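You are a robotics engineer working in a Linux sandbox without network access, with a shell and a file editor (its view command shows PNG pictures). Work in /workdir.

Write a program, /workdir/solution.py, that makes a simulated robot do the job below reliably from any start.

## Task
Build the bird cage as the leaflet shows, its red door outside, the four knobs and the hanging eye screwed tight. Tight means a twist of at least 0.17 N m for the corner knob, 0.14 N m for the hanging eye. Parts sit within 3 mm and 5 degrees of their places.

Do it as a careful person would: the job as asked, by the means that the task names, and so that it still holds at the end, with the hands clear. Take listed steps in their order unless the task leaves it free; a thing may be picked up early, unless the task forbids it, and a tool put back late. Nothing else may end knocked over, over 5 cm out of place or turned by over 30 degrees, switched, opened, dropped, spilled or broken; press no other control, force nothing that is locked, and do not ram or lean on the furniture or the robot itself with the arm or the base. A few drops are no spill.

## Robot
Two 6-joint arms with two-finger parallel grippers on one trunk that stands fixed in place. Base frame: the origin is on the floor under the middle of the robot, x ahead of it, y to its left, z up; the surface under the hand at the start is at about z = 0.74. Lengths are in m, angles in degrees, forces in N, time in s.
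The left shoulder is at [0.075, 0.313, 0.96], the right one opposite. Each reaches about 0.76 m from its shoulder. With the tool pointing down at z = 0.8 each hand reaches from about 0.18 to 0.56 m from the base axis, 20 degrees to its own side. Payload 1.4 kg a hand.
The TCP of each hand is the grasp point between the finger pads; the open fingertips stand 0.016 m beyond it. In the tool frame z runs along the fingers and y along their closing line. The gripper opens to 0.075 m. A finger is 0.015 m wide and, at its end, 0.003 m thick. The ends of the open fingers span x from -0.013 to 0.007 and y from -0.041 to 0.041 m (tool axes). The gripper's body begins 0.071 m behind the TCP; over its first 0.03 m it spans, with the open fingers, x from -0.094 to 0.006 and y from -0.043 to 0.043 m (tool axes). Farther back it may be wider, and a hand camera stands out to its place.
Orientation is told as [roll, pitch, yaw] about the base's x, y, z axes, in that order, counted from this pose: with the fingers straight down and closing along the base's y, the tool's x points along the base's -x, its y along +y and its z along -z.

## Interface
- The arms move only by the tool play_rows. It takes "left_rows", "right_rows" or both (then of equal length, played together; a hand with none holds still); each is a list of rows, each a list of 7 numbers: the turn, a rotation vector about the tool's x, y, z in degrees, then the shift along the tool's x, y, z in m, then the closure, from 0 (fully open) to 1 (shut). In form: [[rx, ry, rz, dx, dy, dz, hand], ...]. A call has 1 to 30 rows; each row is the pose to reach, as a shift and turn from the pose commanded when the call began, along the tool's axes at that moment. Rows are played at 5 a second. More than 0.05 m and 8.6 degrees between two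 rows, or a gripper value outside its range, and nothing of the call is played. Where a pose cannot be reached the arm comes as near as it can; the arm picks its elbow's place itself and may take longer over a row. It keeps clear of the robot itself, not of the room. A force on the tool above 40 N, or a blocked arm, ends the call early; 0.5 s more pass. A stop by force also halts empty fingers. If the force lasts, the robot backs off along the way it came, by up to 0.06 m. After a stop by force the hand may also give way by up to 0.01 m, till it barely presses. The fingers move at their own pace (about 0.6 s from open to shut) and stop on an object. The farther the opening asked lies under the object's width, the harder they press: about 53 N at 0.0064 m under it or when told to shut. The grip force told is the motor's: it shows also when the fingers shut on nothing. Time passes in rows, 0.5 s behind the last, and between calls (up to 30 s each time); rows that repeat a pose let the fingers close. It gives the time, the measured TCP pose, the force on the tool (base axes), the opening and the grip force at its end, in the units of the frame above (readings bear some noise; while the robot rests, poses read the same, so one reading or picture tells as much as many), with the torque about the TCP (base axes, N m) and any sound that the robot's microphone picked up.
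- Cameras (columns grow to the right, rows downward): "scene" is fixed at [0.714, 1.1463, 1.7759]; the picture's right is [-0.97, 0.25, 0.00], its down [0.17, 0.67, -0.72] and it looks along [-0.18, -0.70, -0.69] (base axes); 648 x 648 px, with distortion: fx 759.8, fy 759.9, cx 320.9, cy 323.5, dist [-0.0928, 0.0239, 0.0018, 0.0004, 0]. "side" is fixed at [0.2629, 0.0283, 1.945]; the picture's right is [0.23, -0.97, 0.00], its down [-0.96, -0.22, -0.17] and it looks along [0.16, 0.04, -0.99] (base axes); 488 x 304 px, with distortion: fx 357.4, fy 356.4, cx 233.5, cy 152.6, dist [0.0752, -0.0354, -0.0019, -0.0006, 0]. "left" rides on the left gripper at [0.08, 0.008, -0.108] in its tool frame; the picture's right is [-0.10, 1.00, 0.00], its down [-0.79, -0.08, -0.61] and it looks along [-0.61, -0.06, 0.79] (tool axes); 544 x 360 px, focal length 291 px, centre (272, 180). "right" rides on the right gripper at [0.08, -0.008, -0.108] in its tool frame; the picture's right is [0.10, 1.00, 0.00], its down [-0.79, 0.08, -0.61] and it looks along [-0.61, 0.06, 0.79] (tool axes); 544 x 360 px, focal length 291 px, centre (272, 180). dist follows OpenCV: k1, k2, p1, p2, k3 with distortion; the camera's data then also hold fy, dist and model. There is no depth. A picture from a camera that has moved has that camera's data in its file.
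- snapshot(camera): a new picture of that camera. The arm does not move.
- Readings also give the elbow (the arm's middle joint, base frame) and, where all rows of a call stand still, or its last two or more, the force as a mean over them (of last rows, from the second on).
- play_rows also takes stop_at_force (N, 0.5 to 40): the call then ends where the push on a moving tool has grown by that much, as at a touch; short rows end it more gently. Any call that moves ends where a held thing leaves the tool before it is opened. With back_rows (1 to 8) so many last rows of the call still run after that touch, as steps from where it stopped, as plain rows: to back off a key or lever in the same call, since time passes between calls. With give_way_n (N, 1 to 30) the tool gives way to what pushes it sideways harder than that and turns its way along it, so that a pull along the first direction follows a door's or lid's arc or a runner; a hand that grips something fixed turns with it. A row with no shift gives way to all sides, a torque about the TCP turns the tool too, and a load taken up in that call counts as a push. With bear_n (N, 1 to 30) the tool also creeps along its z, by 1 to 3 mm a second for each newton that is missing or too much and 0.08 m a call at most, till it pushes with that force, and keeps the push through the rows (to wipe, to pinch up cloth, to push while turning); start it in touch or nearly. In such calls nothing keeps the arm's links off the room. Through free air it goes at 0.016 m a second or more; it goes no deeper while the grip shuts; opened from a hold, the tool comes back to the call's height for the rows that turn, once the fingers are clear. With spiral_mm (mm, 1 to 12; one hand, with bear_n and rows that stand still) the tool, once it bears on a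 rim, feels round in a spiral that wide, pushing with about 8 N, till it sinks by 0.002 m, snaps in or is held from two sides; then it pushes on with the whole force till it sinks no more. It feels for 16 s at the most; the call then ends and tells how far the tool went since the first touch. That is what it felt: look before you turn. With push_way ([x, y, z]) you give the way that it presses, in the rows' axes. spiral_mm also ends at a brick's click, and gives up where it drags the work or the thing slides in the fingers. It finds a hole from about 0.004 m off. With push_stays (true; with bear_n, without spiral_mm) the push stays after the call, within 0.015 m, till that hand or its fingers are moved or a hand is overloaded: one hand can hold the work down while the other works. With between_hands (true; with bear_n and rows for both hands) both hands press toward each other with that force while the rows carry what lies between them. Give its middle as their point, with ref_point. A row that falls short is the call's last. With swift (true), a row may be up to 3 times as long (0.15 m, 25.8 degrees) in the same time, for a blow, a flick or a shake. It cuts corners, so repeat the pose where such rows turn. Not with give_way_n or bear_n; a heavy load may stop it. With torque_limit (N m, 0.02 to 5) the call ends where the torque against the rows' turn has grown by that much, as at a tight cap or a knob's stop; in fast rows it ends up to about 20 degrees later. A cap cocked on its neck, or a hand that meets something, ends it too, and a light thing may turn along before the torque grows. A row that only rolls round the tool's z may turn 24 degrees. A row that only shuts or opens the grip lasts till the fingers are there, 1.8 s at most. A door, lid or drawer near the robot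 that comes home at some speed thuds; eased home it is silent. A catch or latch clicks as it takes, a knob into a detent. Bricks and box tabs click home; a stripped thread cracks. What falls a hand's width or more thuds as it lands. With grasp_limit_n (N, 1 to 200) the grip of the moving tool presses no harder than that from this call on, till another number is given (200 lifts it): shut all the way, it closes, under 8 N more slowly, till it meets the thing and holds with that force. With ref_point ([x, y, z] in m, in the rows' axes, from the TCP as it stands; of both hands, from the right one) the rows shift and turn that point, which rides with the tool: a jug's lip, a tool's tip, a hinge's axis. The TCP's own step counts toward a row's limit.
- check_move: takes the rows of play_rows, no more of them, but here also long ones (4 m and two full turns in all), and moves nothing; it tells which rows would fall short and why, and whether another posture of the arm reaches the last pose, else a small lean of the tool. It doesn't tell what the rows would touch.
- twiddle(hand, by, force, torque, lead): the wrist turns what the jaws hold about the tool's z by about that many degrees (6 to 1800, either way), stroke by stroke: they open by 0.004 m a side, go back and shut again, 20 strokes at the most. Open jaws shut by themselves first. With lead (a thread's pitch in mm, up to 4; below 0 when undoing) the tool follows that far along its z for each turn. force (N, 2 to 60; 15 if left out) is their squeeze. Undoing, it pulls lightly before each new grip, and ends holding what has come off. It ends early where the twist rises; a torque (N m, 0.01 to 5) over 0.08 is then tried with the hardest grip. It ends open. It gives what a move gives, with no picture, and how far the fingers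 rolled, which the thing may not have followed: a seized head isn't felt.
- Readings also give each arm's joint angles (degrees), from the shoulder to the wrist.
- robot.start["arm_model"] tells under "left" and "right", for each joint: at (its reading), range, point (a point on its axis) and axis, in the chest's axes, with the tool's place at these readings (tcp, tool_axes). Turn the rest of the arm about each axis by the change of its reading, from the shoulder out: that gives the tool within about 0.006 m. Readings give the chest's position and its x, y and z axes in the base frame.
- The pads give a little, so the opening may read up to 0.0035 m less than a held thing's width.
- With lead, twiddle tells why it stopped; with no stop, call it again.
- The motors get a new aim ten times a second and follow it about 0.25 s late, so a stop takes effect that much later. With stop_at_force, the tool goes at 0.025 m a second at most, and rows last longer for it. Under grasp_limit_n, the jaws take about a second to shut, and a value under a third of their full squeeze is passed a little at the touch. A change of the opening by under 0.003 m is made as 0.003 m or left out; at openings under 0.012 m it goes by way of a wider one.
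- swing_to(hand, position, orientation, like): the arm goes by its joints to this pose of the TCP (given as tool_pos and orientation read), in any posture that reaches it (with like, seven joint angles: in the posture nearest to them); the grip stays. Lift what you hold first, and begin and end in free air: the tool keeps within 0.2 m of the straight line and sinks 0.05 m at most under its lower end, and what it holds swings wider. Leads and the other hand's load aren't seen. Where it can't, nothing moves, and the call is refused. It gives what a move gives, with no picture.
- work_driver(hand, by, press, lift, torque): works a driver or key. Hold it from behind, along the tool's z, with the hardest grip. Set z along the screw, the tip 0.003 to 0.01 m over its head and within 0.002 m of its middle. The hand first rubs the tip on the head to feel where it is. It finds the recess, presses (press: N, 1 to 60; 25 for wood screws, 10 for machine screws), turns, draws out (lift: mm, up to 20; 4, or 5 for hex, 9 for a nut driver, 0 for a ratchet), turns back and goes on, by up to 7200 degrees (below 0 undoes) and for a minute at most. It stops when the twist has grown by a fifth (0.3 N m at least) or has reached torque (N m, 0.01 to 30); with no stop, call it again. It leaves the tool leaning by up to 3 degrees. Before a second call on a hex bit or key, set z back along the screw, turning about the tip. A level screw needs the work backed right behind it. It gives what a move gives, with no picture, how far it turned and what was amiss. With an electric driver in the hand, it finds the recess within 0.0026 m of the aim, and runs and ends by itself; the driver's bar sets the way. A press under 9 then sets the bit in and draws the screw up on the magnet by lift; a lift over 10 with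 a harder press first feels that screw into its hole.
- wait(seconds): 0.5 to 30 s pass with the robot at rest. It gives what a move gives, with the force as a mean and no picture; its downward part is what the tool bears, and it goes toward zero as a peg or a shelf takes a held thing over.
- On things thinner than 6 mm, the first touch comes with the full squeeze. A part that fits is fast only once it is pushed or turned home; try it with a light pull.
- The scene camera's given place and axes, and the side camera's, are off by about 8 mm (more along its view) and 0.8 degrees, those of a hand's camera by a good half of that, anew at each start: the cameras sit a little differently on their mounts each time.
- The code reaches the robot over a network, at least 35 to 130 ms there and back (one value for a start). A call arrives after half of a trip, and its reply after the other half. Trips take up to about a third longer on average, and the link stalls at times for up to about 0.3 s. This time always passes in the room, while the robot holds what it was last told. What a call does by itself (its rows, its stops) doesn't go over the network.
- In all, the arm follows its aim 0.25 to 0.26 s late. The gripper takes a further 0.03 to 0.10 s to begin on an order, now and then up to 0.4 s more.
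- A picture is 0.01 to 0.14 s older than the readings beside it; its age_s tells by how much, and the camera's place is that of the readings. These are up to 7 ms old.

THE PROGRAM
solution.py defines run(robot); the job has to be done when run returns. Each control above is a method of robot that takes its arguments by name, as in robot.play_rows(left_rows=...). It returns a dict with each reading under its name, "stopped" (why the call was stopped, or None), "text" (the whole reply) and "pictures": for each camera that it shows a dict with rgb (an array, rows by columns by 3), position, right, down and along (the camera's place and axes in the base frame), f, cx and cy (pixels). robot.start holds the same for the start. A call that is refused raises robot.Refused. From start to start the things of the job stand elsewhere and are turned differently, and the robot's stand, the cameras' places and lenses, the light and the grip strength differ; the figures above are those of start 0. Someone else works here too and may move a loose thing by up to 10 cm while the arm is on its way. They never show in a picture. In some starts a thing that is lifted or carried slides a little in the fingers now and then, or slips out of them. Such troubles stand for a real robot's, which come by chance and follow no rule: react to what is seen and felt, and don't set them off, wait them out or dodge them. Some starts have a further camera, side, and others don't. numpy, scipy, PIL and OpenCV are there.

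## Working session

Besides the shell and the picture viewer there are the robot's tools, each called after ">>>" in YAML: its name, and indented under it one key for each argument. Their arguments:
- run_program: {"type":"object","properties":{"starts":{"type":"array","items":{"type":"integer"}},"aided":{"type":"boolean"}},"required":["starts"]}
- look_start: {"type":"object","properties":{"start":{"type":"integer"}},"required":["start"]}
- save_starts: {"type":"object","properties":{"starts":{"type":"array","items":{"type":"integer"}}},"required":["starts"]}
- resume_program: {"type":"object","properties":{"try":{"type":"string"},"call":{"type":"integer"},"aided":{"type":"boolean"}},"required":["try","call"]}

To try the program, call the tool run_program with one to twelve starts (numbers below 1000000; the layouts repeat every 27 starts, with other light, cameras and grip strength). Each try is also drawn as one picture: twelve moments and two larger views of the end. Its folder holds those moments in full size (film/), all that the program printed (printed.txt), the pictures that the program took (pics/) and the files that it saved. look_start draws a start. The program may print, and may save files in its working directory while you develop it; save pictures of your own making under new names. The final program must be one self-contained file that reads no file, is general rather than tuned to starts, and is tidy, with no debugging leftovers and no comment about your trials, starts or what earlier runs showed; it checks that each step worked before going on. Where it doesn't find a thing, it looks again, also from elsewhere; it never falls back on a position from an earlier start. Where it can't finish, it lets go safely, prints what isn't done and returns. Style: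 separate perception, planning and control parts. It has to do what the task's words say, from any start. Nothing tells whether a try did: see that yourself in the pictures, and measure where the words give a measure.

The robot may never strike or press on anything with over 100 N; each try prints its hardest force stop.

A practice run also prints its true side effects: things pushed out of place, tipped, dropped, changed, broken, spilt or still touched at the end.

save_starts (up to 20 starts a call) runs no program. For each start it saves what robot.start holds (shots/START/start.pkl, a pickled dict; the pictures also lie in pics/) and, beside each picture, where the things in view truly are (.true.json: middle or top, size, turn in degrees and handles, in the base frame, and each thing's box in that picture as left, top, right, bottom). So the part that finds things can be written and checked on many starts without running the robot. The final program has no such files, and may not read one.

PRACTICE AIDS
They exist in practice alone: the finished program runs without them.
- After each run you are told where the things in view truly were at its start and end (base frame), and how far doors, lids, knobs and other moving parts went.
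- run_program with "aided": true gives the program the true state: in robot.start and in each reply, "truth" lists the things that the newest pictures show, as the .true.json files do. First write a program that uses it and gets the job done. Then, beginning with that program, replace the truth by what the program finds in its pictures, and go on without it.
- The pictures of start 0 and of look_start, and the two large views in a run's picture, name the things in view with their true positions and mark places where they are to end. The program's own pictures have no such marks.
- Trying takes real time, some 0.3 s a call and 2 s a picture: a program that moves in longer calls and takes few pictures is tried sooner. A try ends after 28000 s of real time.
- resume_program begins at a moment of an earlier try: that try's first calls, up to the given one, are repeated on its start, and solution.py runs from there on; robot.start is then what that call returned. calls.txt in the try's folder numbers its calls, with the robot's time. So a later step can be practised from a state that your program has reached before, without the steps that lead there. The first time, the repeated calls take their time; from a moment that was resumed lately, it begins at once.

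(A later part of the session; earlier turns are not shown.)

```bash
cd /workdir; cat src/k_fit.py src/l_job.py
```

```text
# ---------------------------------------------------------------------------- control: putting in and screwing on

class Fitter(Worker):
    """Puts the parts into their seats, and screws them tight."""

    def jostle(self):
        """Allows for the cage's having been pushed a little."""
        self.things["base"].loosen(spread((0.4, 0.4, 0), (0, 0, 0.25)))

    def mind_cage(self, supports):
        """Has the fixed camera look for the cage if a hand's picture that should show it does not."""
        base = self.things["base"]
        seen = [supports[one] for one in self.world.family(base) if one in supports and one.kind.radius > 0.06]
        if seen and max(seen) < 1.3 * SUPPORTED and np.mean(seen) < SUPPORTED:
            self.confirm("scene", base)
            raise Trouble("the cage does not show where it was thought to be")

    def watch(self, thing, target, poses):
        """Sends the free hand to where its camera best shows a held thing and what it goes into."""
        hand, idle = thing.parent.hand, other(thing.parent.hand)
        space = self.planner.space(arm=hand, poses=self.tools[hand].arm.inverse(np.array(poses)))
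        for distances in ((0.12, 0.26 + thing.kind.radius), (0.25, 0.45)):
            q, cameras = self.planner.views(idle, thing.pose()[:3, 3], distances, space, 6000, 200)
            if len(q) > 5:
                break
        chosen = self.world.rng.permutation(len(q))[:30]
        doubts = [self.world.foresee(idle, q[i], cameras[i], thing, self.world.family(target)) for i in chosen]
        log("views", len(q), np.sort(doubts)[:5] * 1000)
        for i in chosen[np.argsort(doubts)[:3]]:
            corners = self.planner.path(idle, q[i])
            if corners is not None:
                self.rig.travel(idle, corners)
                return

    def locate(self, thing, target, poses):
        """Looks from side to side until it is known well enough where a held part is over its target."""
        hand = thing.parent.hand
        for _ in range(3):
            self.watch(thing, target, poses)
            self.mind_cage(self.regard(other(hand), thing))
            self.regard(hand, thing)
            log("  doubt", round(self.world.doubt(thing, target) * 1000, 2))
            if self.world.doubt(thing, target) < 0.0007:
                break

    def insert(self, thing, target, seat, way):
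        """Lowers a held part into a seat on a target, and leaves it there."""
        tool, hand, mouth = thing.parent, thing.parent.hand, way.mouth
        trim = np.zeros(6)

        def goal(height, share=0.0):
            return target.pose() @ pose(height * EZ + share * way.aside) @ seat @ inv(thing.local)

        def offset():
            return gap(inv(target.pose()) @ thing.pose(), seat)

        def height():
            tool.strain(0.3 * DEG)
            self.jostle()
            thing.loosen(spread((0.5, 0.1, 0.5), 1), thing.grasp.centre)
            for camera in (other(hand), hand):
                self.regard(camera, thing)
            log("  seen", mm(offset()))
            return offset()[2]

        self.make_room(hand, [goal(way.thread), goal(mouth)])
        for attempt in range(9):
            hover = goal(mouth + (0.005 if attempt else 0.009), 0.3)
            self.rig.swoop(hand, goal(mouth + HEADROOM, 0.6), hover, hover, trim)
            trim += self.rig.miss(hand, hover) / (1.3 + attempt / 2)
            log("hover", mm(offset()))
            if attempt % 3 == 0:
                self.locate(thing, target, [goal(z) for z in np.linspace(way.thread, mouth + HEADROOM, 5)])
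            else:
                self.regard(other(hand), thing)
            log("  seen", mm(offset()))
            self.rig.swoop(hand, goal(mouth + HEADROOM, 0.3), goal(mouth + 0.005), goal(mouth - 0.006), trim)
            log("down", mm(offset()))
            if height() < max(mouth - 0.003, (mouth + way.thread) / 2):
                break
            tool.strain(0.3 * DEG)
        else:
            raise Trouble(f"the {thing.name} does not go in")
        for beyond in (0.002, 0.008):
            self.rig.glide(hand, goal(way.thread - beyond), 0.008, trim)
            log("bottom", mm(offset()), self.rig.reply[f"{hand}_contact_force"])
            if height() < way.thread + min(0.015, (mouth - way.thread) / 2):
                break
        thing.attach(target)
        self.let_go(hand, thing.grasp.opening)
        self.judge(thing, pose(way.thread * EZ) @ seat)
        log("  left", mm(offset()), tru(self, thing))

    def judge(self, thing, seat):
        """Learns from both hands' pictures whether a part that has been let go has sunk to its seat or has stuck where it was."""
        self.jostle()
        pictures = [self.look(hand, [one for one in self.world.known() if one is not thing]) for hand in HANDS]
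        saved, outcomes = self.world.belief.save(), []
        for local in [seat] + [thing.local] * int(gap(thing.local, seat)[2] > 0.002):
            self.world.belief.restore(saved)
            thing.reset(thing.parent, local, spread((0.7, 0.7, 0.8 if thing.kind.swings else 0.4), (0.6, 0.6, 1.5)))
            supports = [support for picture in pictures for support in self.world.observe(picture, [thing]).values()]
            outcomes.append((sum(supports), max(supports, default=1), self.world.belief.save()))
        log("  judge", [np.round(one[:2], 2) for one in outcomes])
        _, support, estimate = max(outcomes, key=lambda outcome: outcome[0])
        self.world.belief.restore(estimate)
        if support < 0.7 * SUPPORTED:
            self.world.lose(thing)
            raise Trouble(f"the {thing.name} is not in its seat")

    def seated(self, thing, target, seats, way):
        """Whether a part that no hand holds is down in one of the seats."""
        local = inv(target.pose()) @ thing.pose()
        return not isinstance(thing.parent, Tool) and any(
            np.linalg.norm(local[:2, 3] - seat[:2, 3]) < 0.004 and local[2, 3] - seat[2, 3] < way.thread + 0.0035
            and tilt_of(local) < (12 if way.thread else 4) * DEG for seat in seats)

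    def fit(self, thing, target, seats, way, liking=None):
        """Takes a part to one of the given seats on a target and puts it in."""
        if not self.seated(thing, target, seats, way):
            turns_ = [pose(R=rot_z(k * 15 * DEG)) for k in range(24)] if way.thread else thing.kind.twins[::len(thing.kind.twins) // 8 or 1]
            choices = [seat @ turn for seat in seats for turn in turns_]
            goals = [self.planner.site(thing, target.pose() @ pose(way.thread * EZ) @ seat, way.mouth - way.thread + HEADROOM,
                                       target.pose()[:3, :3] @ way.aside) for seat in choices]
            site = self.bring(thing, goals, np.repeat(liking, len(turns_)) if liking else 0.0)
            checkpoint(self, "over")
            self.insert(thing, target, next(seat for seat, goal in zip(choices, goals) if goal is site), way)
            if not self.seated(thing, target, seats, way):
                raise Trouble(f"the {thing.name} is not down in its seat")
        thing.attach(target)

    def tighten(self, thing, seat):
        """Screws a part that sits on its thread down to its seat, until it twice running takes more than the twist asked."""
        firm, ring = 0, thing.kind is KINDS["eye"]
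        for bout in range(9 if ring else 1):
            firm = self.screw(thing, seat, firm, ring and bout > 0 and thing.local[2, 3] - seat[2, 3] < 0.003)
            if firm == 2:
                break
        self.jostle()
        thing.loosen(spread((0.3, 0.3, 1.5), 1))
        for hand in HANDS:
            self.look(hand)
        log("  screwed", firm, mm(gap(thing.local, seat)))
        if firm < 2 or thing.local[2, 3] - seat[2, 3] > 0.0035:
            raise Trouble(f"the {thing.name} does not come tight on its seat")

    def screw(self, thing, seat, firm, by_faces):
        """Turns a part stroke by stroke with one hand, and counts on how many strokes in a row have met the twist asked.

        A ring that runs free is taken by its faces and across its rim in turn; only its faces take a real twist."""
        base, kind, ring = self.things["base"], thing.name.split()[0], thing.kind is KINDS["eye"]
        (hand, grasp), start, swing = self.planner.strokes(thing, base.pose() @ seat, yaw_of(thing.local) if by_faces else None)
        log("strokes", hand, round(tilt_of(grasp.tool @ pose(R=TOOL_DOWN)) / DEG), start / DEG, swing / DEG)
        tool, trim, idle = self.tools[hand], np.zeros(6), [0.07]

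        def place(angle):
            local = pose((*(thing.local[:2, 3] + seat[:2, 3]) / 2, max(thing.local[2, 3], seat[2, 3])), rot_z(angle))
            return base.pose() @ local @ grasp.tool

        def arc(a, b, step):
            return [place(angle) for angle in a + (b - a) * ramped(int(abs(b - a) / step) + 3)]

        def grip_angle():
            """The angle nearest to the stroke's start at which the pads meet the part squarely."""
            if by_faces:
                return start - wrap(start - yaw_of(thing.local), math.pi)
            return start - (start - yaw_of(thing.local) + 12 * DEG) % (math.pi / 2) + 12 * DEG if ring else start

        def reached():
            return start - swing / 2 + wrap(yaw_of(inv(base.pose()) @ tool.pose() @ inv(grasp.tool)) - start + swing / 2)

        self.go_home(other(hand))
        self.approach(thing, hand, lambda: place(grip_angle()), grasp.opening)
        for stroke in range(int(8 * 2 * math.pi / swing)):
            first, force, twist = grip_angle(), SCREW_GRIPS[kind], TWISTS[kind]
            end, pace = min(start - swing, first - 10 * DEG), (3 if firm or by_faces else 7) * DEG
            stopped = self.rig.stroke(hand, 0, force, arc(first, end, pace), trim, torque_limit=twist) or ""
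            torque, across = self.rig.reply[f"{hand}_wrist_torque"][2], ring and (tool.opening > 0.024 or "left the tool" in stopped)
            met = "torque" in stopped or torque > np.median(idle) + 1.3 * twist or bool(across and stopped)
            if stopped and not met or not (across or grasp.fills(tool.opening) or ring and tool.opening > grasp.width):
                self.let_go(hand, grasp.opening)
                raise Trouble(f"the {hand} hand has lost the {thing.name}")
            firm, idle = firm + 1 if met and not across else 0, idle + [torque] * (not met)
            log(" stroke", stroke, round(tool.opening * 1000, 1), round((first - reached()) / DEG), round(torque, 2), firm,
                mm(gap(tool.pose(), place(reached()))), self.rig.reply[f"{hand}_contact_force"])
            if firm == 1:
                self.rig.stroke(hand, 0, force, arc(reached(), max(reached() - 15 * DEG, end - 5 * DEG), 3 * DEG), trim)
                log("   extra", self.rig.reply[f"{hand}_wrist_torque"][2])
            sunk = PITCH * (first - reached()) / (2 * math.pi)
            thing.local = pose(thing.local[:3, 3] - sunk * EZ, rot_z(reached() + across * math.pi / 2))
            thing.loosen(spread((0.1, 0.1, 0.3), (0.3, 0.3, 15 if met else 5)))
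            if firm == 2 or by_faces or ring and met:
                break
            if self.rig.stroke(hand, grasp.opening, 200, arc(reached(), grip_angle(), 8 * DEG), trim):
                raise Trouble(f"the {hand} hand has met something at the {thing.name}")
            trim += 0.3 * self.rig.miss(hand, place(grip_angle()))
            if ring or stroke % 3 == 0:
                self.jostle()
                self.look(hand)
                log("     ", mm(gap(thing.local, seat)))
        self.let_go(hand, grasp.opening)
        self.look(hand)
        return firm


# ---------------------------------------------------------------------------- the job

RANK = {"knob": 1, "short": -3, "cup": 1, "perch": 1}


class Builder(Fitter):
    """Builds the cage in the order of the leaflet."""

    def __init__(self, robot):
        super().__init__(robot)
        self.done = []

    def loose_parts(self):
        parts = [thing for thing in self.world.known() if thing.parent is self.world.room and thing.kind.pinches and thing.name != "base"]
        return sorted(parts, key=lambda thing: thing.kind.radius)

    def in_the_way(self, spot):
        space = Space([(CAGE, spot)])
        return [thing for thing in self.loose_parts()
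                if space.gaps(carried(thing.kind, thing.pose())[None, :, :3], thing.kind.balls[:, 3])[0] < 0.012]

    def choose_spot(self):
        """A place for the cage that both arms reach, with little in the way."""
        x = max(0.40, self.things["table"].pose()[0, 3] - 0.27)
        most = min(self.things["rack"].pose()[1, 3] - 0.265, 0.03)
        return min((flat_pose(x, y, CAGE_YAW) for y in np.linspace(min(most, -0.01), most, 5)),
                   key=lambda T: sum(0.5 + 10 * thing.kind.radius for thing in self.in_the_way(T)) + 20 * abs(T[1, 3]))

    def gather(self):
        """Fetches, as far as it can be done now, the parts that the cage would shut in."""
        for thing in self.loose_parts():
            if abs(thing.middle()[1]) < 0.25 and not self.planner.in_reach(thing, thing.pose()):
                with contextlib.suppress(Trouble):
                    self.persist(self.put_aside, thing, tries=2)

    def clear_spot(self, spot):
        """Takes away what lies where the cage is to stand; the tray goes into the base if there is no other room for it."""
        for thing in self.in_the_way(spot):
            with contextlib.suppress(Trouble):
                self.persist(self.put_aside, thing, tries=2)
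        for thing in self.in_the_way(spot):
            self.persist(self.build_in if thing.name == "tray" else self.put_aside, thing)

    def place_base(self, base, spot):
        """Carries the base to its spot, with a hand on each of two rods."""
        holds, way = self.planner.carriage(base, [spot @ twin for twin in base.kind.twins])
        for hand, grasp in holds:
            self.approach(base, hand, lambda: base.pose() @ grasp.tool, grasp.opening)
        if not all([grasp.fills(self.rig.shut(hand, grasp.force)) for hand, grasp in holds]):
            raise Trouble("a hand missed the base")
        try:
            for start, end in zip((base.pose(), *way[1:-1]), way[1:-1]):
                self.rig.bear(holds, start, end, 0.014)
        finally:
            hand, grasp = holds[0]
            over = self.tools[hand].pose() @ inv(grasp.tool) if self.rig.reply["stopped"] else way[-2]
            base.reset(self.world.room, flat_pose(*over[:2, 3], yaw_of(over)), spread((5, 5, 0.1), (0.05, 0.05, 3)))
            self.rig.bear(holds, over, shifted(base.pose(), -0.002 * EZ), 0.008)
            for hand, grasp in holds:
                self.rig.open(hand, grasp.opening)
        for hand, grasp in holds:
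            self.let_go(hand, grasp.opening)
        for hand in HANDS:
            self.confirm(hand, base)
        base.local = base.kind.nearest_twin(base.local, spot)
        miss = gap(base.pose(), spot)
        log("base", mm(miss), tru(self, base))
        if np.linalg.norm(miss[:2]) > 0.02 or abs(miss[5]) > 8 * DEG:
            raise Trouble("the base has not come to its place")

    def empty_seats(self, thing):
        """The seats for a part's kind that no other part has taken, the farthest from the left arm first."""
        base, kind = self.things["base"], thing.name.split()[0]
        taken = [one.local[:2, 3] for one in self.world.all(kind) if one.parent is base and one is not thing]
        seats = [seat for seat in SEATS[kind] if all(np.linalg.norm(seat[:2, 3] - place) > 0.02 for place in taken)]
        return sorted(seats, key=lambda seat: -np.linalg.norm((base.pose() @ seat)[:2, 3] - (0.06, 0.3)))

    def build_in(self, thing):
        """Fits a part to an empty seat of its kind."""
        kind, seats = thing.name.split()[0], self.empty_seats(thing)
        self.fit(thing, self.things["doorway" if kind == "door" else "base"], seats, WAYS[kind],
                 [RANK.get(kind, 3) * rank for rank in range(len(seats))])

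    def screw_on(self, thing):
        self.build_in(thing)
        seat = min(self.empty_seats(thing), key=lambda seat: np.linalg.norm(seat[:3, 3] - thing.local[:3, 3]))
        self.tighten(thing, seat)

    def park(self, doorway):
        """Lays the doorway on the short panels' empty holders, where it no longer hides the long panel."""
        self.bring(doorway, [Site(self.things["rack"].pose() @ local, 0.03, "rack") for local in SHELF])

    def steps(self):
        """The steps after the base, in their order."""
        every, knobs = self.world.all, sorted(self.world.all("knob"), key=lambda knob: -abs(knob.middle()[1]))
        return ([(self.build_in, thing) for kind in ("tray", "cup", "perch", "post", "short") for thing in every(kind)]
                + [(self.park, self.things["doorway"])]
                + [(self.build_in, self.things[name]) for name in ("long", "doorway", "door", "roof")]
                + [(self.screw_on, thing) for thing in knobs + every("eye")])

    def lay_out(self):
        """Makes room for the cage, and puts its base there."""
        spot = self.choose_spot()
        self.planner.reserved = [(CAGE, spot)]
        log("site", spot[:2, 3], [t.name for t in self.in_the_way(spot)])
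        self.gather()
        self.clear_spot(spot)
        self.persist(self.place_base, self.things["base"], spot)
        self.gather()

    def assemble(self):
        for step, thing in self.steps():
            if (step, thing) not in self.done:
                self.persist(step, thing)
                self.done.append((step, thing))

    def undone(self):
        return [thing.name for step, thing in self.steps() if step != self.park and (step, thing) not in self.done]

    def stand_back(self):
        """Sets down what the hands still hold, and takes them clear of the work."""
        for hand in HANDS:
            thing = self.world.held(hand)
            with contextlib.suppress(Trouble):
                if thing:
                    self.persist(self.put_aside, thing, tries=2)
        for hand in HANDS * 2:
            try:
                self.go_home(hand)
            except Trouble:
                with contextlib.suppress(Trouble):
                    self.withdraw(hand)


def run(robot):
    builder = Builder(robot)
    try:
        builder.survey(robot.start)
        checkpoint(builder, "survey")
        builder.lay_out()
        builder.assemble()
        print("The cage is built; its knobs and its eye are tight.")
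    except Trouble as trouble:
        print(f"Stopped because {trouble}. Not in place or not tight: {', '.join(builder.undone())}.")
    builder.stand_back()
```

```bash
cd /workdir; cat src/g_find.py
```

```text
# ---------------------------------------------------------------------------- perception: finding things

def likeness(tones, material):
    """The probability density of tones under a material."""
    x, y = unit(TONES[material, 1:] - GREY)
    scaled = (tones - TONES[material]) @ (np.array([(1, 0, 0), (0, x, -y), (0, y, x)]) / TONE_SPREADS[material])
    return np.exp(-0.5 * (scaled ** 2).sum(-1)) / (15.7 * TONE_SPREADS[material].prod())


class Chart:
    """How much better each material explains each pixel than the things that are known do."""

    def __init__(self, picture, into, things):
        self.picture, self.into = picture, into
        self.placed = [(thing.kind.shape, into @ thing.pose()) for thing in things]
        shown, self.depth = np.zeros_like(picture.sight, np.uint8), np.full_like(picture.sight, 9)
        if things:
            shown, self.depth = Tracer(picture, self.placed).render()
        tones = tone(picture.smooth)
        v, u = np.mgrid[:picture.height:4, :picture.width:4].reshape(2, -1)
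        ahead = (np.abs(self.hits(u, v, TABLE_Z)[:, :2] - (0.6, 0)) < (0.25, 0.45)).all(1)
        bare = (shown[v, u] == TABLE) | ahead & (shown[v, u] == UNKNOWN)
        cast, sample = np.zeros(3), tones[v, u][bare & (picture.sight[v, u] > 50)]
        for _ in range(4):
            weights = likeness(sample - cast, TABLE)
            cast = weights @ (sample - TONES[TABLE]) * (0.4, 0.7, 0.7) / (weights.sum() + 2000)
        tones -= cast
        expected = 0
        for material in np.unique(shown):
            expected = np.maximum(expected, likeness(tones, material) * cv2.dilate(np.uint8(shown == material), np.ones((3, 3))))
        self.gain = np.array([np.float16(np.log((likeness(tones, material) + 0.4) / (expected + 0.4))) for material in range(len(TONES))])
        self.gain[:, (shown == PAPER) | (picture.sight < 50)] = 0

    def hits(self, u, v, height):
        """Where the rays of pixels meet a level plane."""
        camera = inv(self.into)
        rays = self.picture.rays(np.column_stack([u, v])) @ camera[:3, :3].T
        return camera[:3, 3] + rays * ((height - camera[2, 3]) / np.minimum(rays[:, 2], -0.05))[:, None]

    def shows(self, middle, radius):
        """Whether the picture shows some of a ball."""
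        points = apply(self.into, middle + CORNERS * radius / 2)
        return self.picture.shows(self.picture.project(points), points[:, 2]).any()

    def score(self, kind, poses, count):
        """How well each of the poses explains the picture's colours."""
        chosen = np.linspace(0, len(kind.points) - 1, count).astype(int)
        poses = self.into @ poses
        turn = poses[:, :3, :3].transpose(0, 2, 1)
        points = kind.points[chosen] @ turn + poses[:, None, :3, 3]
        depth = np.maximum(points[..., 2], 0.03)
        area = np.maximum(-(kind.normals[chosen] @ turn * points).sum(2), 0) / depth ** 3
        u, v = np.rint(self.picture.project(points)).astype(int).transpose(2, 0, 1)
        inside = (u >= 0) & (v >= 0) & (u < self.picture.width) & (v < self.picture.height)
        u, v = u * inside, v * inside
        gain = self.gain[kind.materials[chosen], v, u] * (inside & (depth < self.depth[v, u] + 0.01))
        pixels = area.sum(1) * kind.area * len(kind.points) / count * self.picture.f ** 2
        return (gain * area).sum(1) / (area.sum(1) + 1e-9) * np.log1p(pixels / 100) / 3

    def support(self, kind, T, rng):
        """The best support that the picture's edges give to a pose near T, weighted by their number, and that pose."""
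        if not self.shows(apply(T, kind.middle), kind.radius):
            return 0.0, T
        slip, tip = 2 + 60 * kind.radius, 0.5 if kind.radius > 0.05 else 5
        carry = twice(self.into[:3, :3]) @ lever(-T[:3, :3] @ kind.middle)
        reach = np.clip(2.5 * slip * MM * self.picture.f / np.linalg.norm(apply(self.into @ T, kind.middle)), 5, 30)
        guess, evidence = fit_body(lambda U: Marks(self.picture, self.placed + [(kind.shape, U)], [len(self.placed)]),
                                   self.into @ T, carry @ spread((slip, slip, 2), (tip, tip, 8)) @ carry.T, reach, rng)
        if evidence is None:
            return 0.0, T
        return (evidence.support - SUPPORTED) * math.log1p(evidence.count / 20), inv(self.into) @ nudge(guess, evidence.move)


class Finder:
    """Searches pictures for things that lie at unknown places."""

    def __init__(self, world):
        self.world, self.rng = world, world.rng

    def charts(self, pictures):
        return [Chart(picture, inv(picture.place if picture.name in HANDS else picture.camera.pose()), self.world.known())
                for picture in pictures]

    def align(self, picture):
        """Learns roughly, from the colours in a hand's picture, how its camera stands to the things."""
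        world, gain = self.world, np.clip(Chart(picture, inv(picture.place), []).gain, -1, 1.5)
        materials, depths = Tracer(picture, world.placed(picture, world.known())).render()
        v, u = np.nonzero((materials != UNKNOWN) & (picture.sight > 50))
        odds = np.where(materials[v, u] == TABLE, 0.2, 1.0)
        if (odds == 1).sum() < 1500:
            return
        v, u = np.stack([v, u])[:, self.rng.choice(len(u), 900, p=odds / odds.sum())]
        materials, points = materials[v, u], picture.rays(np.column_stack([u, v])) * depths[v, u, None]
        T, slopes = world.things["table"].seen_from(picture.camera)
        expected, moves = slopes @ world.belief.cov @ slopes.T, np.zeros((1, 6))
        for size in (1.3, 0.6, 0.35, 0.2, 0.1):
            jitter = size * self.rng.multivariate_normal(np.zeros(6), expected, 500)
            moves = np.vstack([moves, moves[self.rng.integers(len(moves), size=500)] + jitter])
            pixels = picture.project(points + moves[:, None, :3] + np.cross(moves[:, None, 3:], points - T[:3, 3]))
            shown = picture.shows(pixels.reshape(-1, 2), 50).reshape(len(moves), -1)
            u, v = np.rint(pixels).astype(int).transpose(2, 0, 1) * shown
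            scores = np.where(shown, gain[materials, v, u], 0.6).mean(1, dtype=float)
            moves = moves[np.argsort((moves @ np.linalg.inv(expected) * moves).sum(1) - 200 * scores)[:12]]
        points = points[materials != TABLE]
        rates = np.vstack([lever(point - T[:3, 3])[:2] * picture.f / point[2] for point in points])
        sharpness = rates.T @ rates / len(points) / 4 ** 2
        log("   align", mm(moves[0]), scores.max().round(2))
        world.belief.learn(slopes, sharpness, sharpness @ moves.mean(0))

    def ground(self, points, kind):
        """The height of the table, or of a flat thing on it, under points."""
        height = np.full(points.shape[:-1], TABLE_Z)
        for thing in (self.world.things[name] for name in ("rack", "base")):
            if thing.known and kind.radius < 0.13:
                shape = thing.kind.shape
                over = (np.abs(apply(inv(thing.pose()), points) - shape.centre[0]) < shape.half[0])[..., :2].all(-1)
                height[over] = TABLE_Z + 2 * shape.half[0, 2]
        return height

    def lay(self, kind, rests, places):
        """Poses of a kind at rest, from rows of x, y and yaw."""
        poses = np.tile(np.eye(4), (len(places), 1, 1))
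        poses[:, :3, :3], poses[:, :2, 3] = turns(2, places[:, 2]), places[:, :2]
        poses[:, 2, 3] = self.ground(poses[:, :3, 3], kind)
        return poses @ np.array(kind.rests)[rests]

    def guesses(self, kind, chart, count):
        """Rests and places that put a point of the kind on a pixel of that point's colour."""
        material = np.bincount(kind.materials, (kind.normals[:, 2] > 0.5) + 0.3).argmax()
        odds = np.maximum(chart.gain[material].ravel().astype(float) - 0.7, 0) ** 2 + 1e-9
        v, u = np.divmod(self.rng.choice(len(odds), count, p=odds / odds.sum()), chart.picture.width)
        rests, yaw = self.rng.integers(len(kind.rests), size=count), self.rng.uniform(-math.pi, math.pi, count)
        rest = np.array(kind.rests)[rests]
        spot = kind.points[self.rng.choice(np.flatnonzero(kind.materials == material), count)]
        spot = np.einsum("nij,nj->ni", turns(2, yaw), np.einsum("nij,nj->ni", rest[:, :3, :3], spot) + rest[:, :3, 3])
        return rests, np.column_stack([(chart.hits(u, v, TABLE_Z + spot[:, 2]) - spot)[:, :2], yaw])

    def search(self, kind, charts, allowed, around=None):
        """The likeliest resting poses of a kind with their scores: one at each of several places, or several around one."""
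        def score(rests, places, count):
            poses = self.lay(kind, rests, places)
            return sum(chart.score(kind, poses, count) for chart in charts) - 99.0 * ~allowed(places)

        if around is None:
            rests, places = map(np.concatenate, zip(*(self.guesses(kind, chart, 16000 // len(charts)) for chart in charts)))
        else:
            rests = self.rng.integers(len(kind.rests), size=1500)
            places = np.column_stack([self.rng.normal(around[:2], kind.radius / 5, (1500, 2)), self.rng.uniform(-math.pi, math.pi, 1500)])
        chosen = self.rng.permutation(np.flatnonzero(allowed(places)))[:5000]
        rests, places, found = rests[chosen], places[chosen], []
        scores = score(rests, places, 60)
        while len(found) < 6 and scores.max(initial=-99) > -50:
            best = scores.argmax()
            rest, cloud = rests[best], places[best:best + 1]
            for size in (0.2, 0.12, 0.07, 0.04, 0.025):
                jitter = self.rng.normal(size=(120, 3)) * size * (kind.radius, kind.radius, 1.6)
                cloud = np.vstack([cloud, cloud[self.rng.integers(len(cloud), size=120)] + jitter])
                merits = score(np.full(len(cloud), rest), cloud, 240)
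                cloud = cloud[np.argsort(-merits)[:8]]
            T = self.lay(kind, [rest], cloud[:1])[0]
            supports, fitted = zip(*(chart.support(kind, T, self.rng) for chart in charts))
            U = fitted[np.argmax(supports)]
            cloud[0] = (*apply(U, kind.middle)[:2], cloud[0, 2] + gap(U, T)[5])
            found.append((merits.max() + 4 * sum(supports), self.lay(kind, [rest], cloud[:1])[0]))
            period = 2 * math.pi / len(kind.twins) if kind.rests[rest][2, 2] > 0.99 else 2 * math.pi
            for centre in (places[best], cloud[0]):
                scores[np.linalg.norm(places[:, :2] - centre[:2], axis=1) < min(kind.radius, 0.05) if around is None else
                       (rests == rest) & (np.abs(wrap(places[:, 2] - centre[2], period)) < 35 * DEG)] = -99
        return sorted(found, key=lambda pair: -pair[0])

    def on_table(self, places):
        """Whether places are on the table, and not under the leaflet, whose drawings look like the parts."""
        table, leaflet = self.world.things["table"], self.world.things["leaflet"]
        if not table.known:
            return (places[:, 0] > 0.2) & (places[:, 0] < 0.95) & (np.abs(places[:, 1]) < 0.8)
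        x, y, _ = apply(inv(leaflet.pose()), places * (1, 1, 0)).T
        covered = leaflet.known & (x > -0.008) & (np.abs(y) < leaflet.kind.shape.hi[1] + 0.06)
        return (np.abs(apply(inv(table.pose()), places * (1, 1, 0))) < table.kind.shape.hi)[:, :2].all(1) & ~covered

    def best(self, thing, charts, near=None, within=0.15, askew=math.pi, looks=None):
        """The best score and pose for a thing on the table, clear of the others of its size."""
        others = [one.middle()[:2] for one in self.world.known() if one is not thing and one.parent is self.world.room
                  and 0.6 < one.kind.radius / thing.kind.radius < 1.6 and one.kind.radius < 0.05]

        def allowed(places):
            ok = self.on_table(places) & (np.abs(wrap(places[:, 2])) <= askew)
            for middle in others:
                ok &= np.linalg.norm(places[:, :2] - middle, axis=1) > 0.018
            return ok if near is None else ok & (np.linalg.norm(places[:, :2] - near[:2], axis=1) < within)

        kind = looks or thing.kind
        found = self.search(kind, charts, allowed)
        for score, T in found[:2]:
            middle = apply(T, kind.middle)
            showing = [chart for chart in charts if chart.shows(middle, kind.radius)]
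            found += self.search(kind, showing, allowed, middle) if showing and score > 0.4 * found[0][0] else []
        found = [(score, T) for score, T in found if self.has_room(thing, T)]
        for T in filter(lambda T: allowed(T[None, :3, 3] * (1, 1, 0))[0], self.berths(thing)):
            found.append((sum(chart.score(thing.kind, T[None], 240)[0] + 4 * chart.support(thing.kind, T, self.rng)[0] for chart in charts), T))
        return max(found, key=lambda pair: pair[0], default=(-math.inf, None))

    def has_room(self, thing, T):
        """Whether a thing at the pose T would not lie deep inside another part."""
        points = apply(T, thing.kind.points[::5])
        return all(np.mean(one.kind.shape.distance(apply(inv(one.pose()), points)) < -0.002) < 0.03
                   for one in self.world.known() if one.kind.pinches and thing not in one.line())

    def berths(self, thing):
        """The empty places that a thing may have fallen into: in the rack, in the cage and where it was picked up."""
        things, kind = self.world.things, thing.name.split()[0]
        rack, target = things["rack"], things["doorway" if kind == "door" else "base"]
        poses = [rack.pose() @ local for name, local in SLOTS.items() if rack.known and name.split()[0] == kind]
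        if thing.grasp:
            poses += [thing.source] + [target.pose() @ pose(WAYS[kind].thread * EZ) @ seat for seat in SEATS[kind]]
        others = [one.pose()[:3, 3] for one in self.world.all(kind) if one.known]
        return [T for T in poses if all(np.linalg.norm(T[:3, 3] - place) > 0.015 for place in others)]

    def settle(self, thing, T):
        """Notes that a thing has been found at about the pose T."""
        small = thing.kind.radius < 0.05
        thing.reset(self.world.room, thing.kind.nearest_twin(T, thing.pose()), spread((0, 0, 0.1), 0.05))
        thing.loosen(spread((4, 4, 1.5), (5, 5, 12)) if small else spread((12, 12, 0), (0, 0, 3)), thing.kind.middle)
        thing.known, thing.misses = True, 0

    def find(self, things, pictures, least=1.0, **where):
        """Finds lost things in pictures, the plainest first; gives those that it does not find."""
        lost = list(things)
        for thing in lost:
            thing.known = False
        while lost:
            charts, found = self.charts(pictures), []
            firsts = {thing.kind: thing for thing in reversed(lost)}.values()
            for (score, T), thing in sorted(((self.best(thing, charts, **where), thing) for thing in firsts), key=lambda one: -one[0][0]):
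                if score > least and all(np.linalg.norm(apply(T, thing.kind.middle) - one.middle())
                                         > min(one.kind.radius, thing.kind.radius) for one in found):
                    self.settle(thing, T)
                    log("   score", thing.name, round(score, 1), (thing.middle() * 1000).round(), round(tilt_of(T) / DEG))
                    found.append(thing)
            if not found:
                break
            lost, charts = [thing for thing in lost if thing not in found], None
        return lost
```

```bash
cd /workdir; cat src/i_ctrl.py; sed -n 265,305p src/h_plan.py
```

```text
# ---------------------------------------------------------------------------- control

FRICTION_LAG = np.array([0.22, 0.5, 0.4, 0.25, 0.33, 0.28]) * DEG


def eased(count):
    """Shares of a way for so many rows, starting and ending slowly."""
    share = np.arange(1, count + 1) / count
    return share * share * (3 - 2 * share)


def ramped(count):
    """Shares of a way for so many rows, even but for the first and the last."""
    steps = np.minimum(np.minimum(np.arange(count), np.arange(count)[::-1]) + 1, 2.5)
    return np.cumsum(steps) / steps.sum()


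def paced(start, end, pace):
    """Poses for rows along a straight line, at about pace metres a row."""
    step = gap(end, start)
    length = max(np.linalg.norm(step[:3]), 0.3 * np.linalg.norm(step[3:]))
    return np.array([nudge(start, step * share) for share in eased(int(1.5 * length / pace) + 3)])


def strides(poses):
    """The shifts and the angles from each pose to the next."""
    steps = np.array([gap(U, T) for T, U in zip(poses, poses[1:])])
    return np.linalg.norm(steps[:, :3], axis=1), np.linalg.norm(steps[:, 3:], axis=1)


def resampled(start, rows, times):
    """Rows at broken numbers, counted from a start."""
    return np.column_stack([np.interp(times, np.arange(len(column)), column) for column in np.vstack([start, rows]).T])


class Rig:
    """Drives the robot's arms to true joint angles, and keeps the world's tools up to date."""

    def __init__(self, robot, world):
        self.robot, self.world = robot, world
        self.nominal = {hand: Kinematics(hand) for hand in HANDS}
        self.aim, self.anchored, self.heading = {}, {}, {hand: np.zeros(6) for hand in HANDS}
        self.closure = {hand: max(1 - robot.start[f"{hand}_opening"] / FULL_OPENING, 0.0) for hand in HANDS}
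        self.asked = {hand: FULL_OPENING for hand in HANDS}
        self.note(robot.start)

    def note(self, reply, ways=None):
        self.reply = {name: value for name, value in reply.items() if name != "pictures"}
        for hand, tool in self.world.tools.items():
            R = Rotation.from_euler("xyz", reply[f"{hand}_orientation"], degrees=True).as_matrix() @ TOOL_DOWN
            reading = self.nominal[hand].inverse(pose(reply[f"{hand}_tool_pos"], R))
            if np.isnan(reading).any():
                reading = np.delete(reply[f"{hand}_joint angles"], 2) * DEG
            tool.read(reading, reply[f"{hand}_opening"], (ways or {}).get(hand, ()))

    def snapshot(self, camera):
        return self.world.take(camera, self.robot.snapshot(camera=camera)["pictures"][camera])

    def rest(self):
        self.note(self.robot.wait(seconds=0.5))

    def anchor(self, hand):
        """Makes the pose that is commanded a known one: that at which the hand stands."""
        self.aim[hand], self.anchored[hand] = self.world.tools[hand].reading, True
        T = self.nominal[hand].forward(self.aim[hand])
        angles = Rotation.from_matrix(T[:3, :3] @ TOOL_DOWN).as_euler("xyz", degrees=True)
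        try:
            self.note(self.robot.swing_to(hand=hand, position=T[:3, 3].tolist(), orientation=angles.tolist()))
        except self.robot.Refused:
            pass

    def send(self, aims, ways=None, **options):
        """Plays one call of rows through joint readings, given by hand; tells why it was stopped, if it was."""
        for hand, q in aims.items():
            steps = inv(self.nominal[hand].forward(self.aim[hand])) @ self.nominal[hand].forward(np.array(q))
            options[f"{hand}_rows"] = [[*(rotvec(step[:3, :3]) / DEG).tolist(), *step[:3, 3].tolist(), float(self.closure[hand])]
                                       for step in steps]
        try:
            reply = self.robot.play_rows(**options)
        except self.robot.Refused as refusal:
            self.anchored |= {hand: False for hand in aims}
            return str(refusal)
        self.note(reply, ways)
        stopped = reply["stopped"]
        for hand, q in aims.items():
            reading = self.world.tools[hand].reading
            self.aim[hand] = reading if reply["stopped"] else q[-1]
            if any(name.startswith(f"{hand} hand out of reach") for name in reply):
                self.anchored[hand] = False
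                if travel(reading, self.aim[hand]) > 0.02:
                    self.anchor(hand)
                    stopped = "it would meet the robot"
        return stopped

    def lead(self, hand, q, trim):
        """For rows of true joint angles, what the joints are to read and the aims that lead them there against their friction."""
        tool = self.world.tools[hand]
        headings, lashes = [self.heading[hand]], [tool.lash]
        for step in np.diff(np.vstack([tool.joints(), q]), axis=0):
            headings.append(np.clip(headings[-1] + step / (0.2 * DEG), -1, 1))
            lashes.append(np.clip(lashes[-1] + step / (0.3 * DEG), -1, 1))
        readings, self.heading[hand] = tool.readings_at(q, np.array(lashes[1:])), headings[-1]
        return readings, np.clip(readings + FRICTION_LAG * headings[1:] + trim, LIMITS[:, 0] + 0.2 * DEG, LIMITS[:, 1] - 0.2 * DEG)

    def cuts(self, hand, aims):
        """Into how many rows each step from one aim to the next has to be cut."""
        shifts, angles = strides(self.nominal[hand].forward(np.vstack([self.aim[hand], aims])))
        return np.ceil(np.maximum(shifts / 0.046, angles / (8.2 * DEG)) + 1e-6)

    def follow(self, rows, trim=0.0, pause=0, **options):
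        """Goes through rows of true joint angles, given by hand, after some rows of pause; tells why it was stopped, if it was."""
        if np.isnan(list(rows.values())).any():
            raise Trouble(f"the {' or '.join(rows)} arm cannot reach")
        led = {hand: self.lead(hand, q, trim) for hand, q in rows.items()}
        cuts = np.max([self.cuts(hand, aims) for hand, (_, aims) in led.items()], 0)
        times = np.concatenate([np.zeros(pause)] + [k + np.arange(1, count + 1) / count for k, count in enumerate(cuts)])
        led = {hand: (resampled(self.world.tools[hand].reading, ways, times), resampled(self.aim[hand], aims, times))
               for hand, (ways, aims) in led.items()}
        for first in range(0, len(times), 30):
            ways, aims = ({hand: pair[k][first:first + 30] for hand, pair in led.items()} for k in (0, 1))
            stopped = self.send(aims, ways, **options)
            if stopped:
                self.heading |= {hand: np.zeros(6) for hand in rows}
                return stopped
        return None

    def rows(self, hand, corners, pace):
        """Joint angles for rows along straight legs in joint space, at about pace metres a row."""
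        arm, rows = self.world.tools[hand].arm, []
        for a, b in zip(corners, corners[1:]):
            shifts, angles = strides(arm.forward(np.linspace(a, b, 9)))
            length = max(8 * shifts.max(), 0.3 * 8 * angles.max(), 0.35 * np.abs(b - a).max())
            rows.append(a + (b - a) * eased(int(1.5 * length / pace) + 3)[:, None])
        return np.vstack(rows + [corners[-1:]])

    def line(self, hand, start, end, pace):
        """Joint angles for rows along a straight line of the tool."""
        return self.world.tools[hand].arm.inverse(paced(start, end, pace))

    def bear(self, holds, start, end, pace):
        """Moves a thing that both hands hold from one pose to another."""
        way = paced(start, end, pace)
        stopped = self.follow({hand: self.world.tools[hand].arm.inverse(way @ grasp.tool) for hand, grasp in holds})
        if stopped:
            raise Trouble(f"the arms were stopped: {stopped}")

    def move(self, hand, q, trim=0.0):
        stopped = self.follow({hand: q}, trim)
        if stopped:
            raise Trouble(f"the {hand} arm was stopped: {stopped}")

    def travel(self, hand, corners):
        """Goes along a path through free air."""
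        tool = self.world.tools[hand]
        if not self.anchored[hand] or np.abs(self.aim[hand] - tool.reading).max() > 2 * DEG and not self.world.held(hand):
            log("ANCHOR", hand, (self.aim[hand] - tool.reading) / DEG)
            self.anchor(hand)
        self.move(hand, self.rows(hand, corners, 0.036))

    def glide(self, hand, end, pace=0.012, trim=0.0):
        """Moves the tool straight to a pose."""
        self.move(hand, self.line(hand, self.world.tools[hand].pose(), end, pace), trim)

    def swoop(self, hand, top, hover, end, trim):
        """Comes straight from one pose through a second to a third, each joint moving, so that its lag repeats."""
        arm = self.world.tools[hand].arm
        q, stroke = self.line(hand, top, end, 0.006), arm.inverse(hover) - arm.inverse(top)
        way = np.where(stroke > -0.3 * DEG, 1, -1)
        share = np.linalg.norm(arm.forward(q)[:, :3, 3] - top[:3, 3], axis=1) / np.linalg.norm(gap(hover, top)[:3])
        q -= np.outer(np.maximum(1 - share / 0.8, 0), way * np.maximum(2.2 * FRICTION_LAG + 0.2 * DEG - way * stroke, 0))
        back = self.line(hand, self.world.tools[hand].pose(), arm.forward(q[0]), 0.014)
        self.move(hand, np.vstack([back, q[:1], q]), trim)

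    def miss(self, hand, T):
        """By how much the joints fall short of those for the pose T."""
        tool = self.world.tools[hand]
        return tool.arm.inverse(T) - tool.joints()

    def stroke(self, hand, opening, force, poses, trim, **options):
        """Opens or shuts the fingers and then takes the tool through poses; tells why it was stopped, if it was."""
        self.closure[hand] = max(1 - opening / FULL_OPENING, 0.0)
        return self.follow({hand: self.world.tools[hand].arm.inverse(np.array(poses))}, trim, 2, grasp_limit_n=force, **options)

    def open(self, hand, opening):
        self.closure[hand], self.asked[hand] = float(np.clip(1 - opening / FULL_OPENING, 0, 1)), opening
        if abs(self.world.tools[hand].opening - opening) > 0.001:
            self.send({hand: [self.aim[hand]] * 2}, grasp_limit_n=200)

    def shut(self, hand, force):
        """Shuts the fingers, and gives the opening at which they stop."""
        self.closure[hand] = 1.0
        self.send({hand: [self.aim[hand]] * 3}, grasp_limit_n=200 if force > 50 else force)
        return self.world.tools[hand].opening
        costs = np.full((n + 2, n + 2), np.inf)
        costs[n, :n] = [entries.get(hold, np.inf) + 0.01 for hold in holds]
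        free = functools.cache(lambda i, k, letting_go: self.access(space, holds[i], (drops if letting_go else rests)[k]) < 1.2)
        by_table = soft_least(at_drop, at_rest) + 3
        by_air = soft_least(in_air, in_air) + self.hands_apart(holds) + (9 if kind.radius < 0.035 else 3.5)
        at_goal += liking + 0.01
        checked = set()
        for _ in range(1500):
            costs[:n, :n], costs[:n, n + 1] = np.minimum(by_table, by_air) + own, at_goal.min(1)
            way, legs = shortest(costs, n, n + 1), []
            if way is None:
                break
            last, k = way[-2], at_goal[way[-2]].argmin()
            if (last, k) not in checked:
                for k in np.argsort(at_goal[last])[:8]:
                    at_goal[last, k] += access(holds[last], k) if (last, k) not in checked and at_goal[last, k] < math.inf else 0
                    checked.add((last, k))
                continue
            for i, j in zip(way[1:-2], way[2:-1]):
                links, both, sites = ((by_table, at_drop[i] + at_rest[j], drops) if by_table[i, j] < by_air[i, j]
                                      else (by_air, in_air[i] + in_air[j], airs))
                site = next((sites[m] for m in np.argsort(both)[:min(6, np.isfinite(both).sum())] if (
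                    free(i, m, True) and free(j, m, False) if sites is drops else self.passing(space, holds[i], holds[j], sites[m]))), None)
                if site is None:
                    links[i, j] = np.inf
                    links[i] += 0.1
                    links[:, j] += 0.1
                    break
                legs.append((holds[i], site))
            else:
                return costs[way[:-1], way[1:]].sum(), legs + [(holds[last], goals[k])]
        return math.inf, None

    def carriage(self, thing, goals):
        """A hold for each hand, and the poses through which the two carry a heavy thing level to one of the goals."""
        space, start, kind, options = self.space([thing]), thing.pose(), thing.kind, []
        for goal, lift in itertools.product(goals, (0.035, 0.055, 0.09, 0.13)):
            way = np.array([start, *line(shifted(start, lift * EZ), shifted(goal, lift * EZ), 9), goal])
            gaps = space.gaps(np.array([apply(T, kind.balls[:, :3]) for T in way[1:-1]]), kind.balls[:, 3])
            if gaps.min() < 0.004 or any(option[2][-1] is goal and option[3] > MARGIN for option in options):
                continue
```

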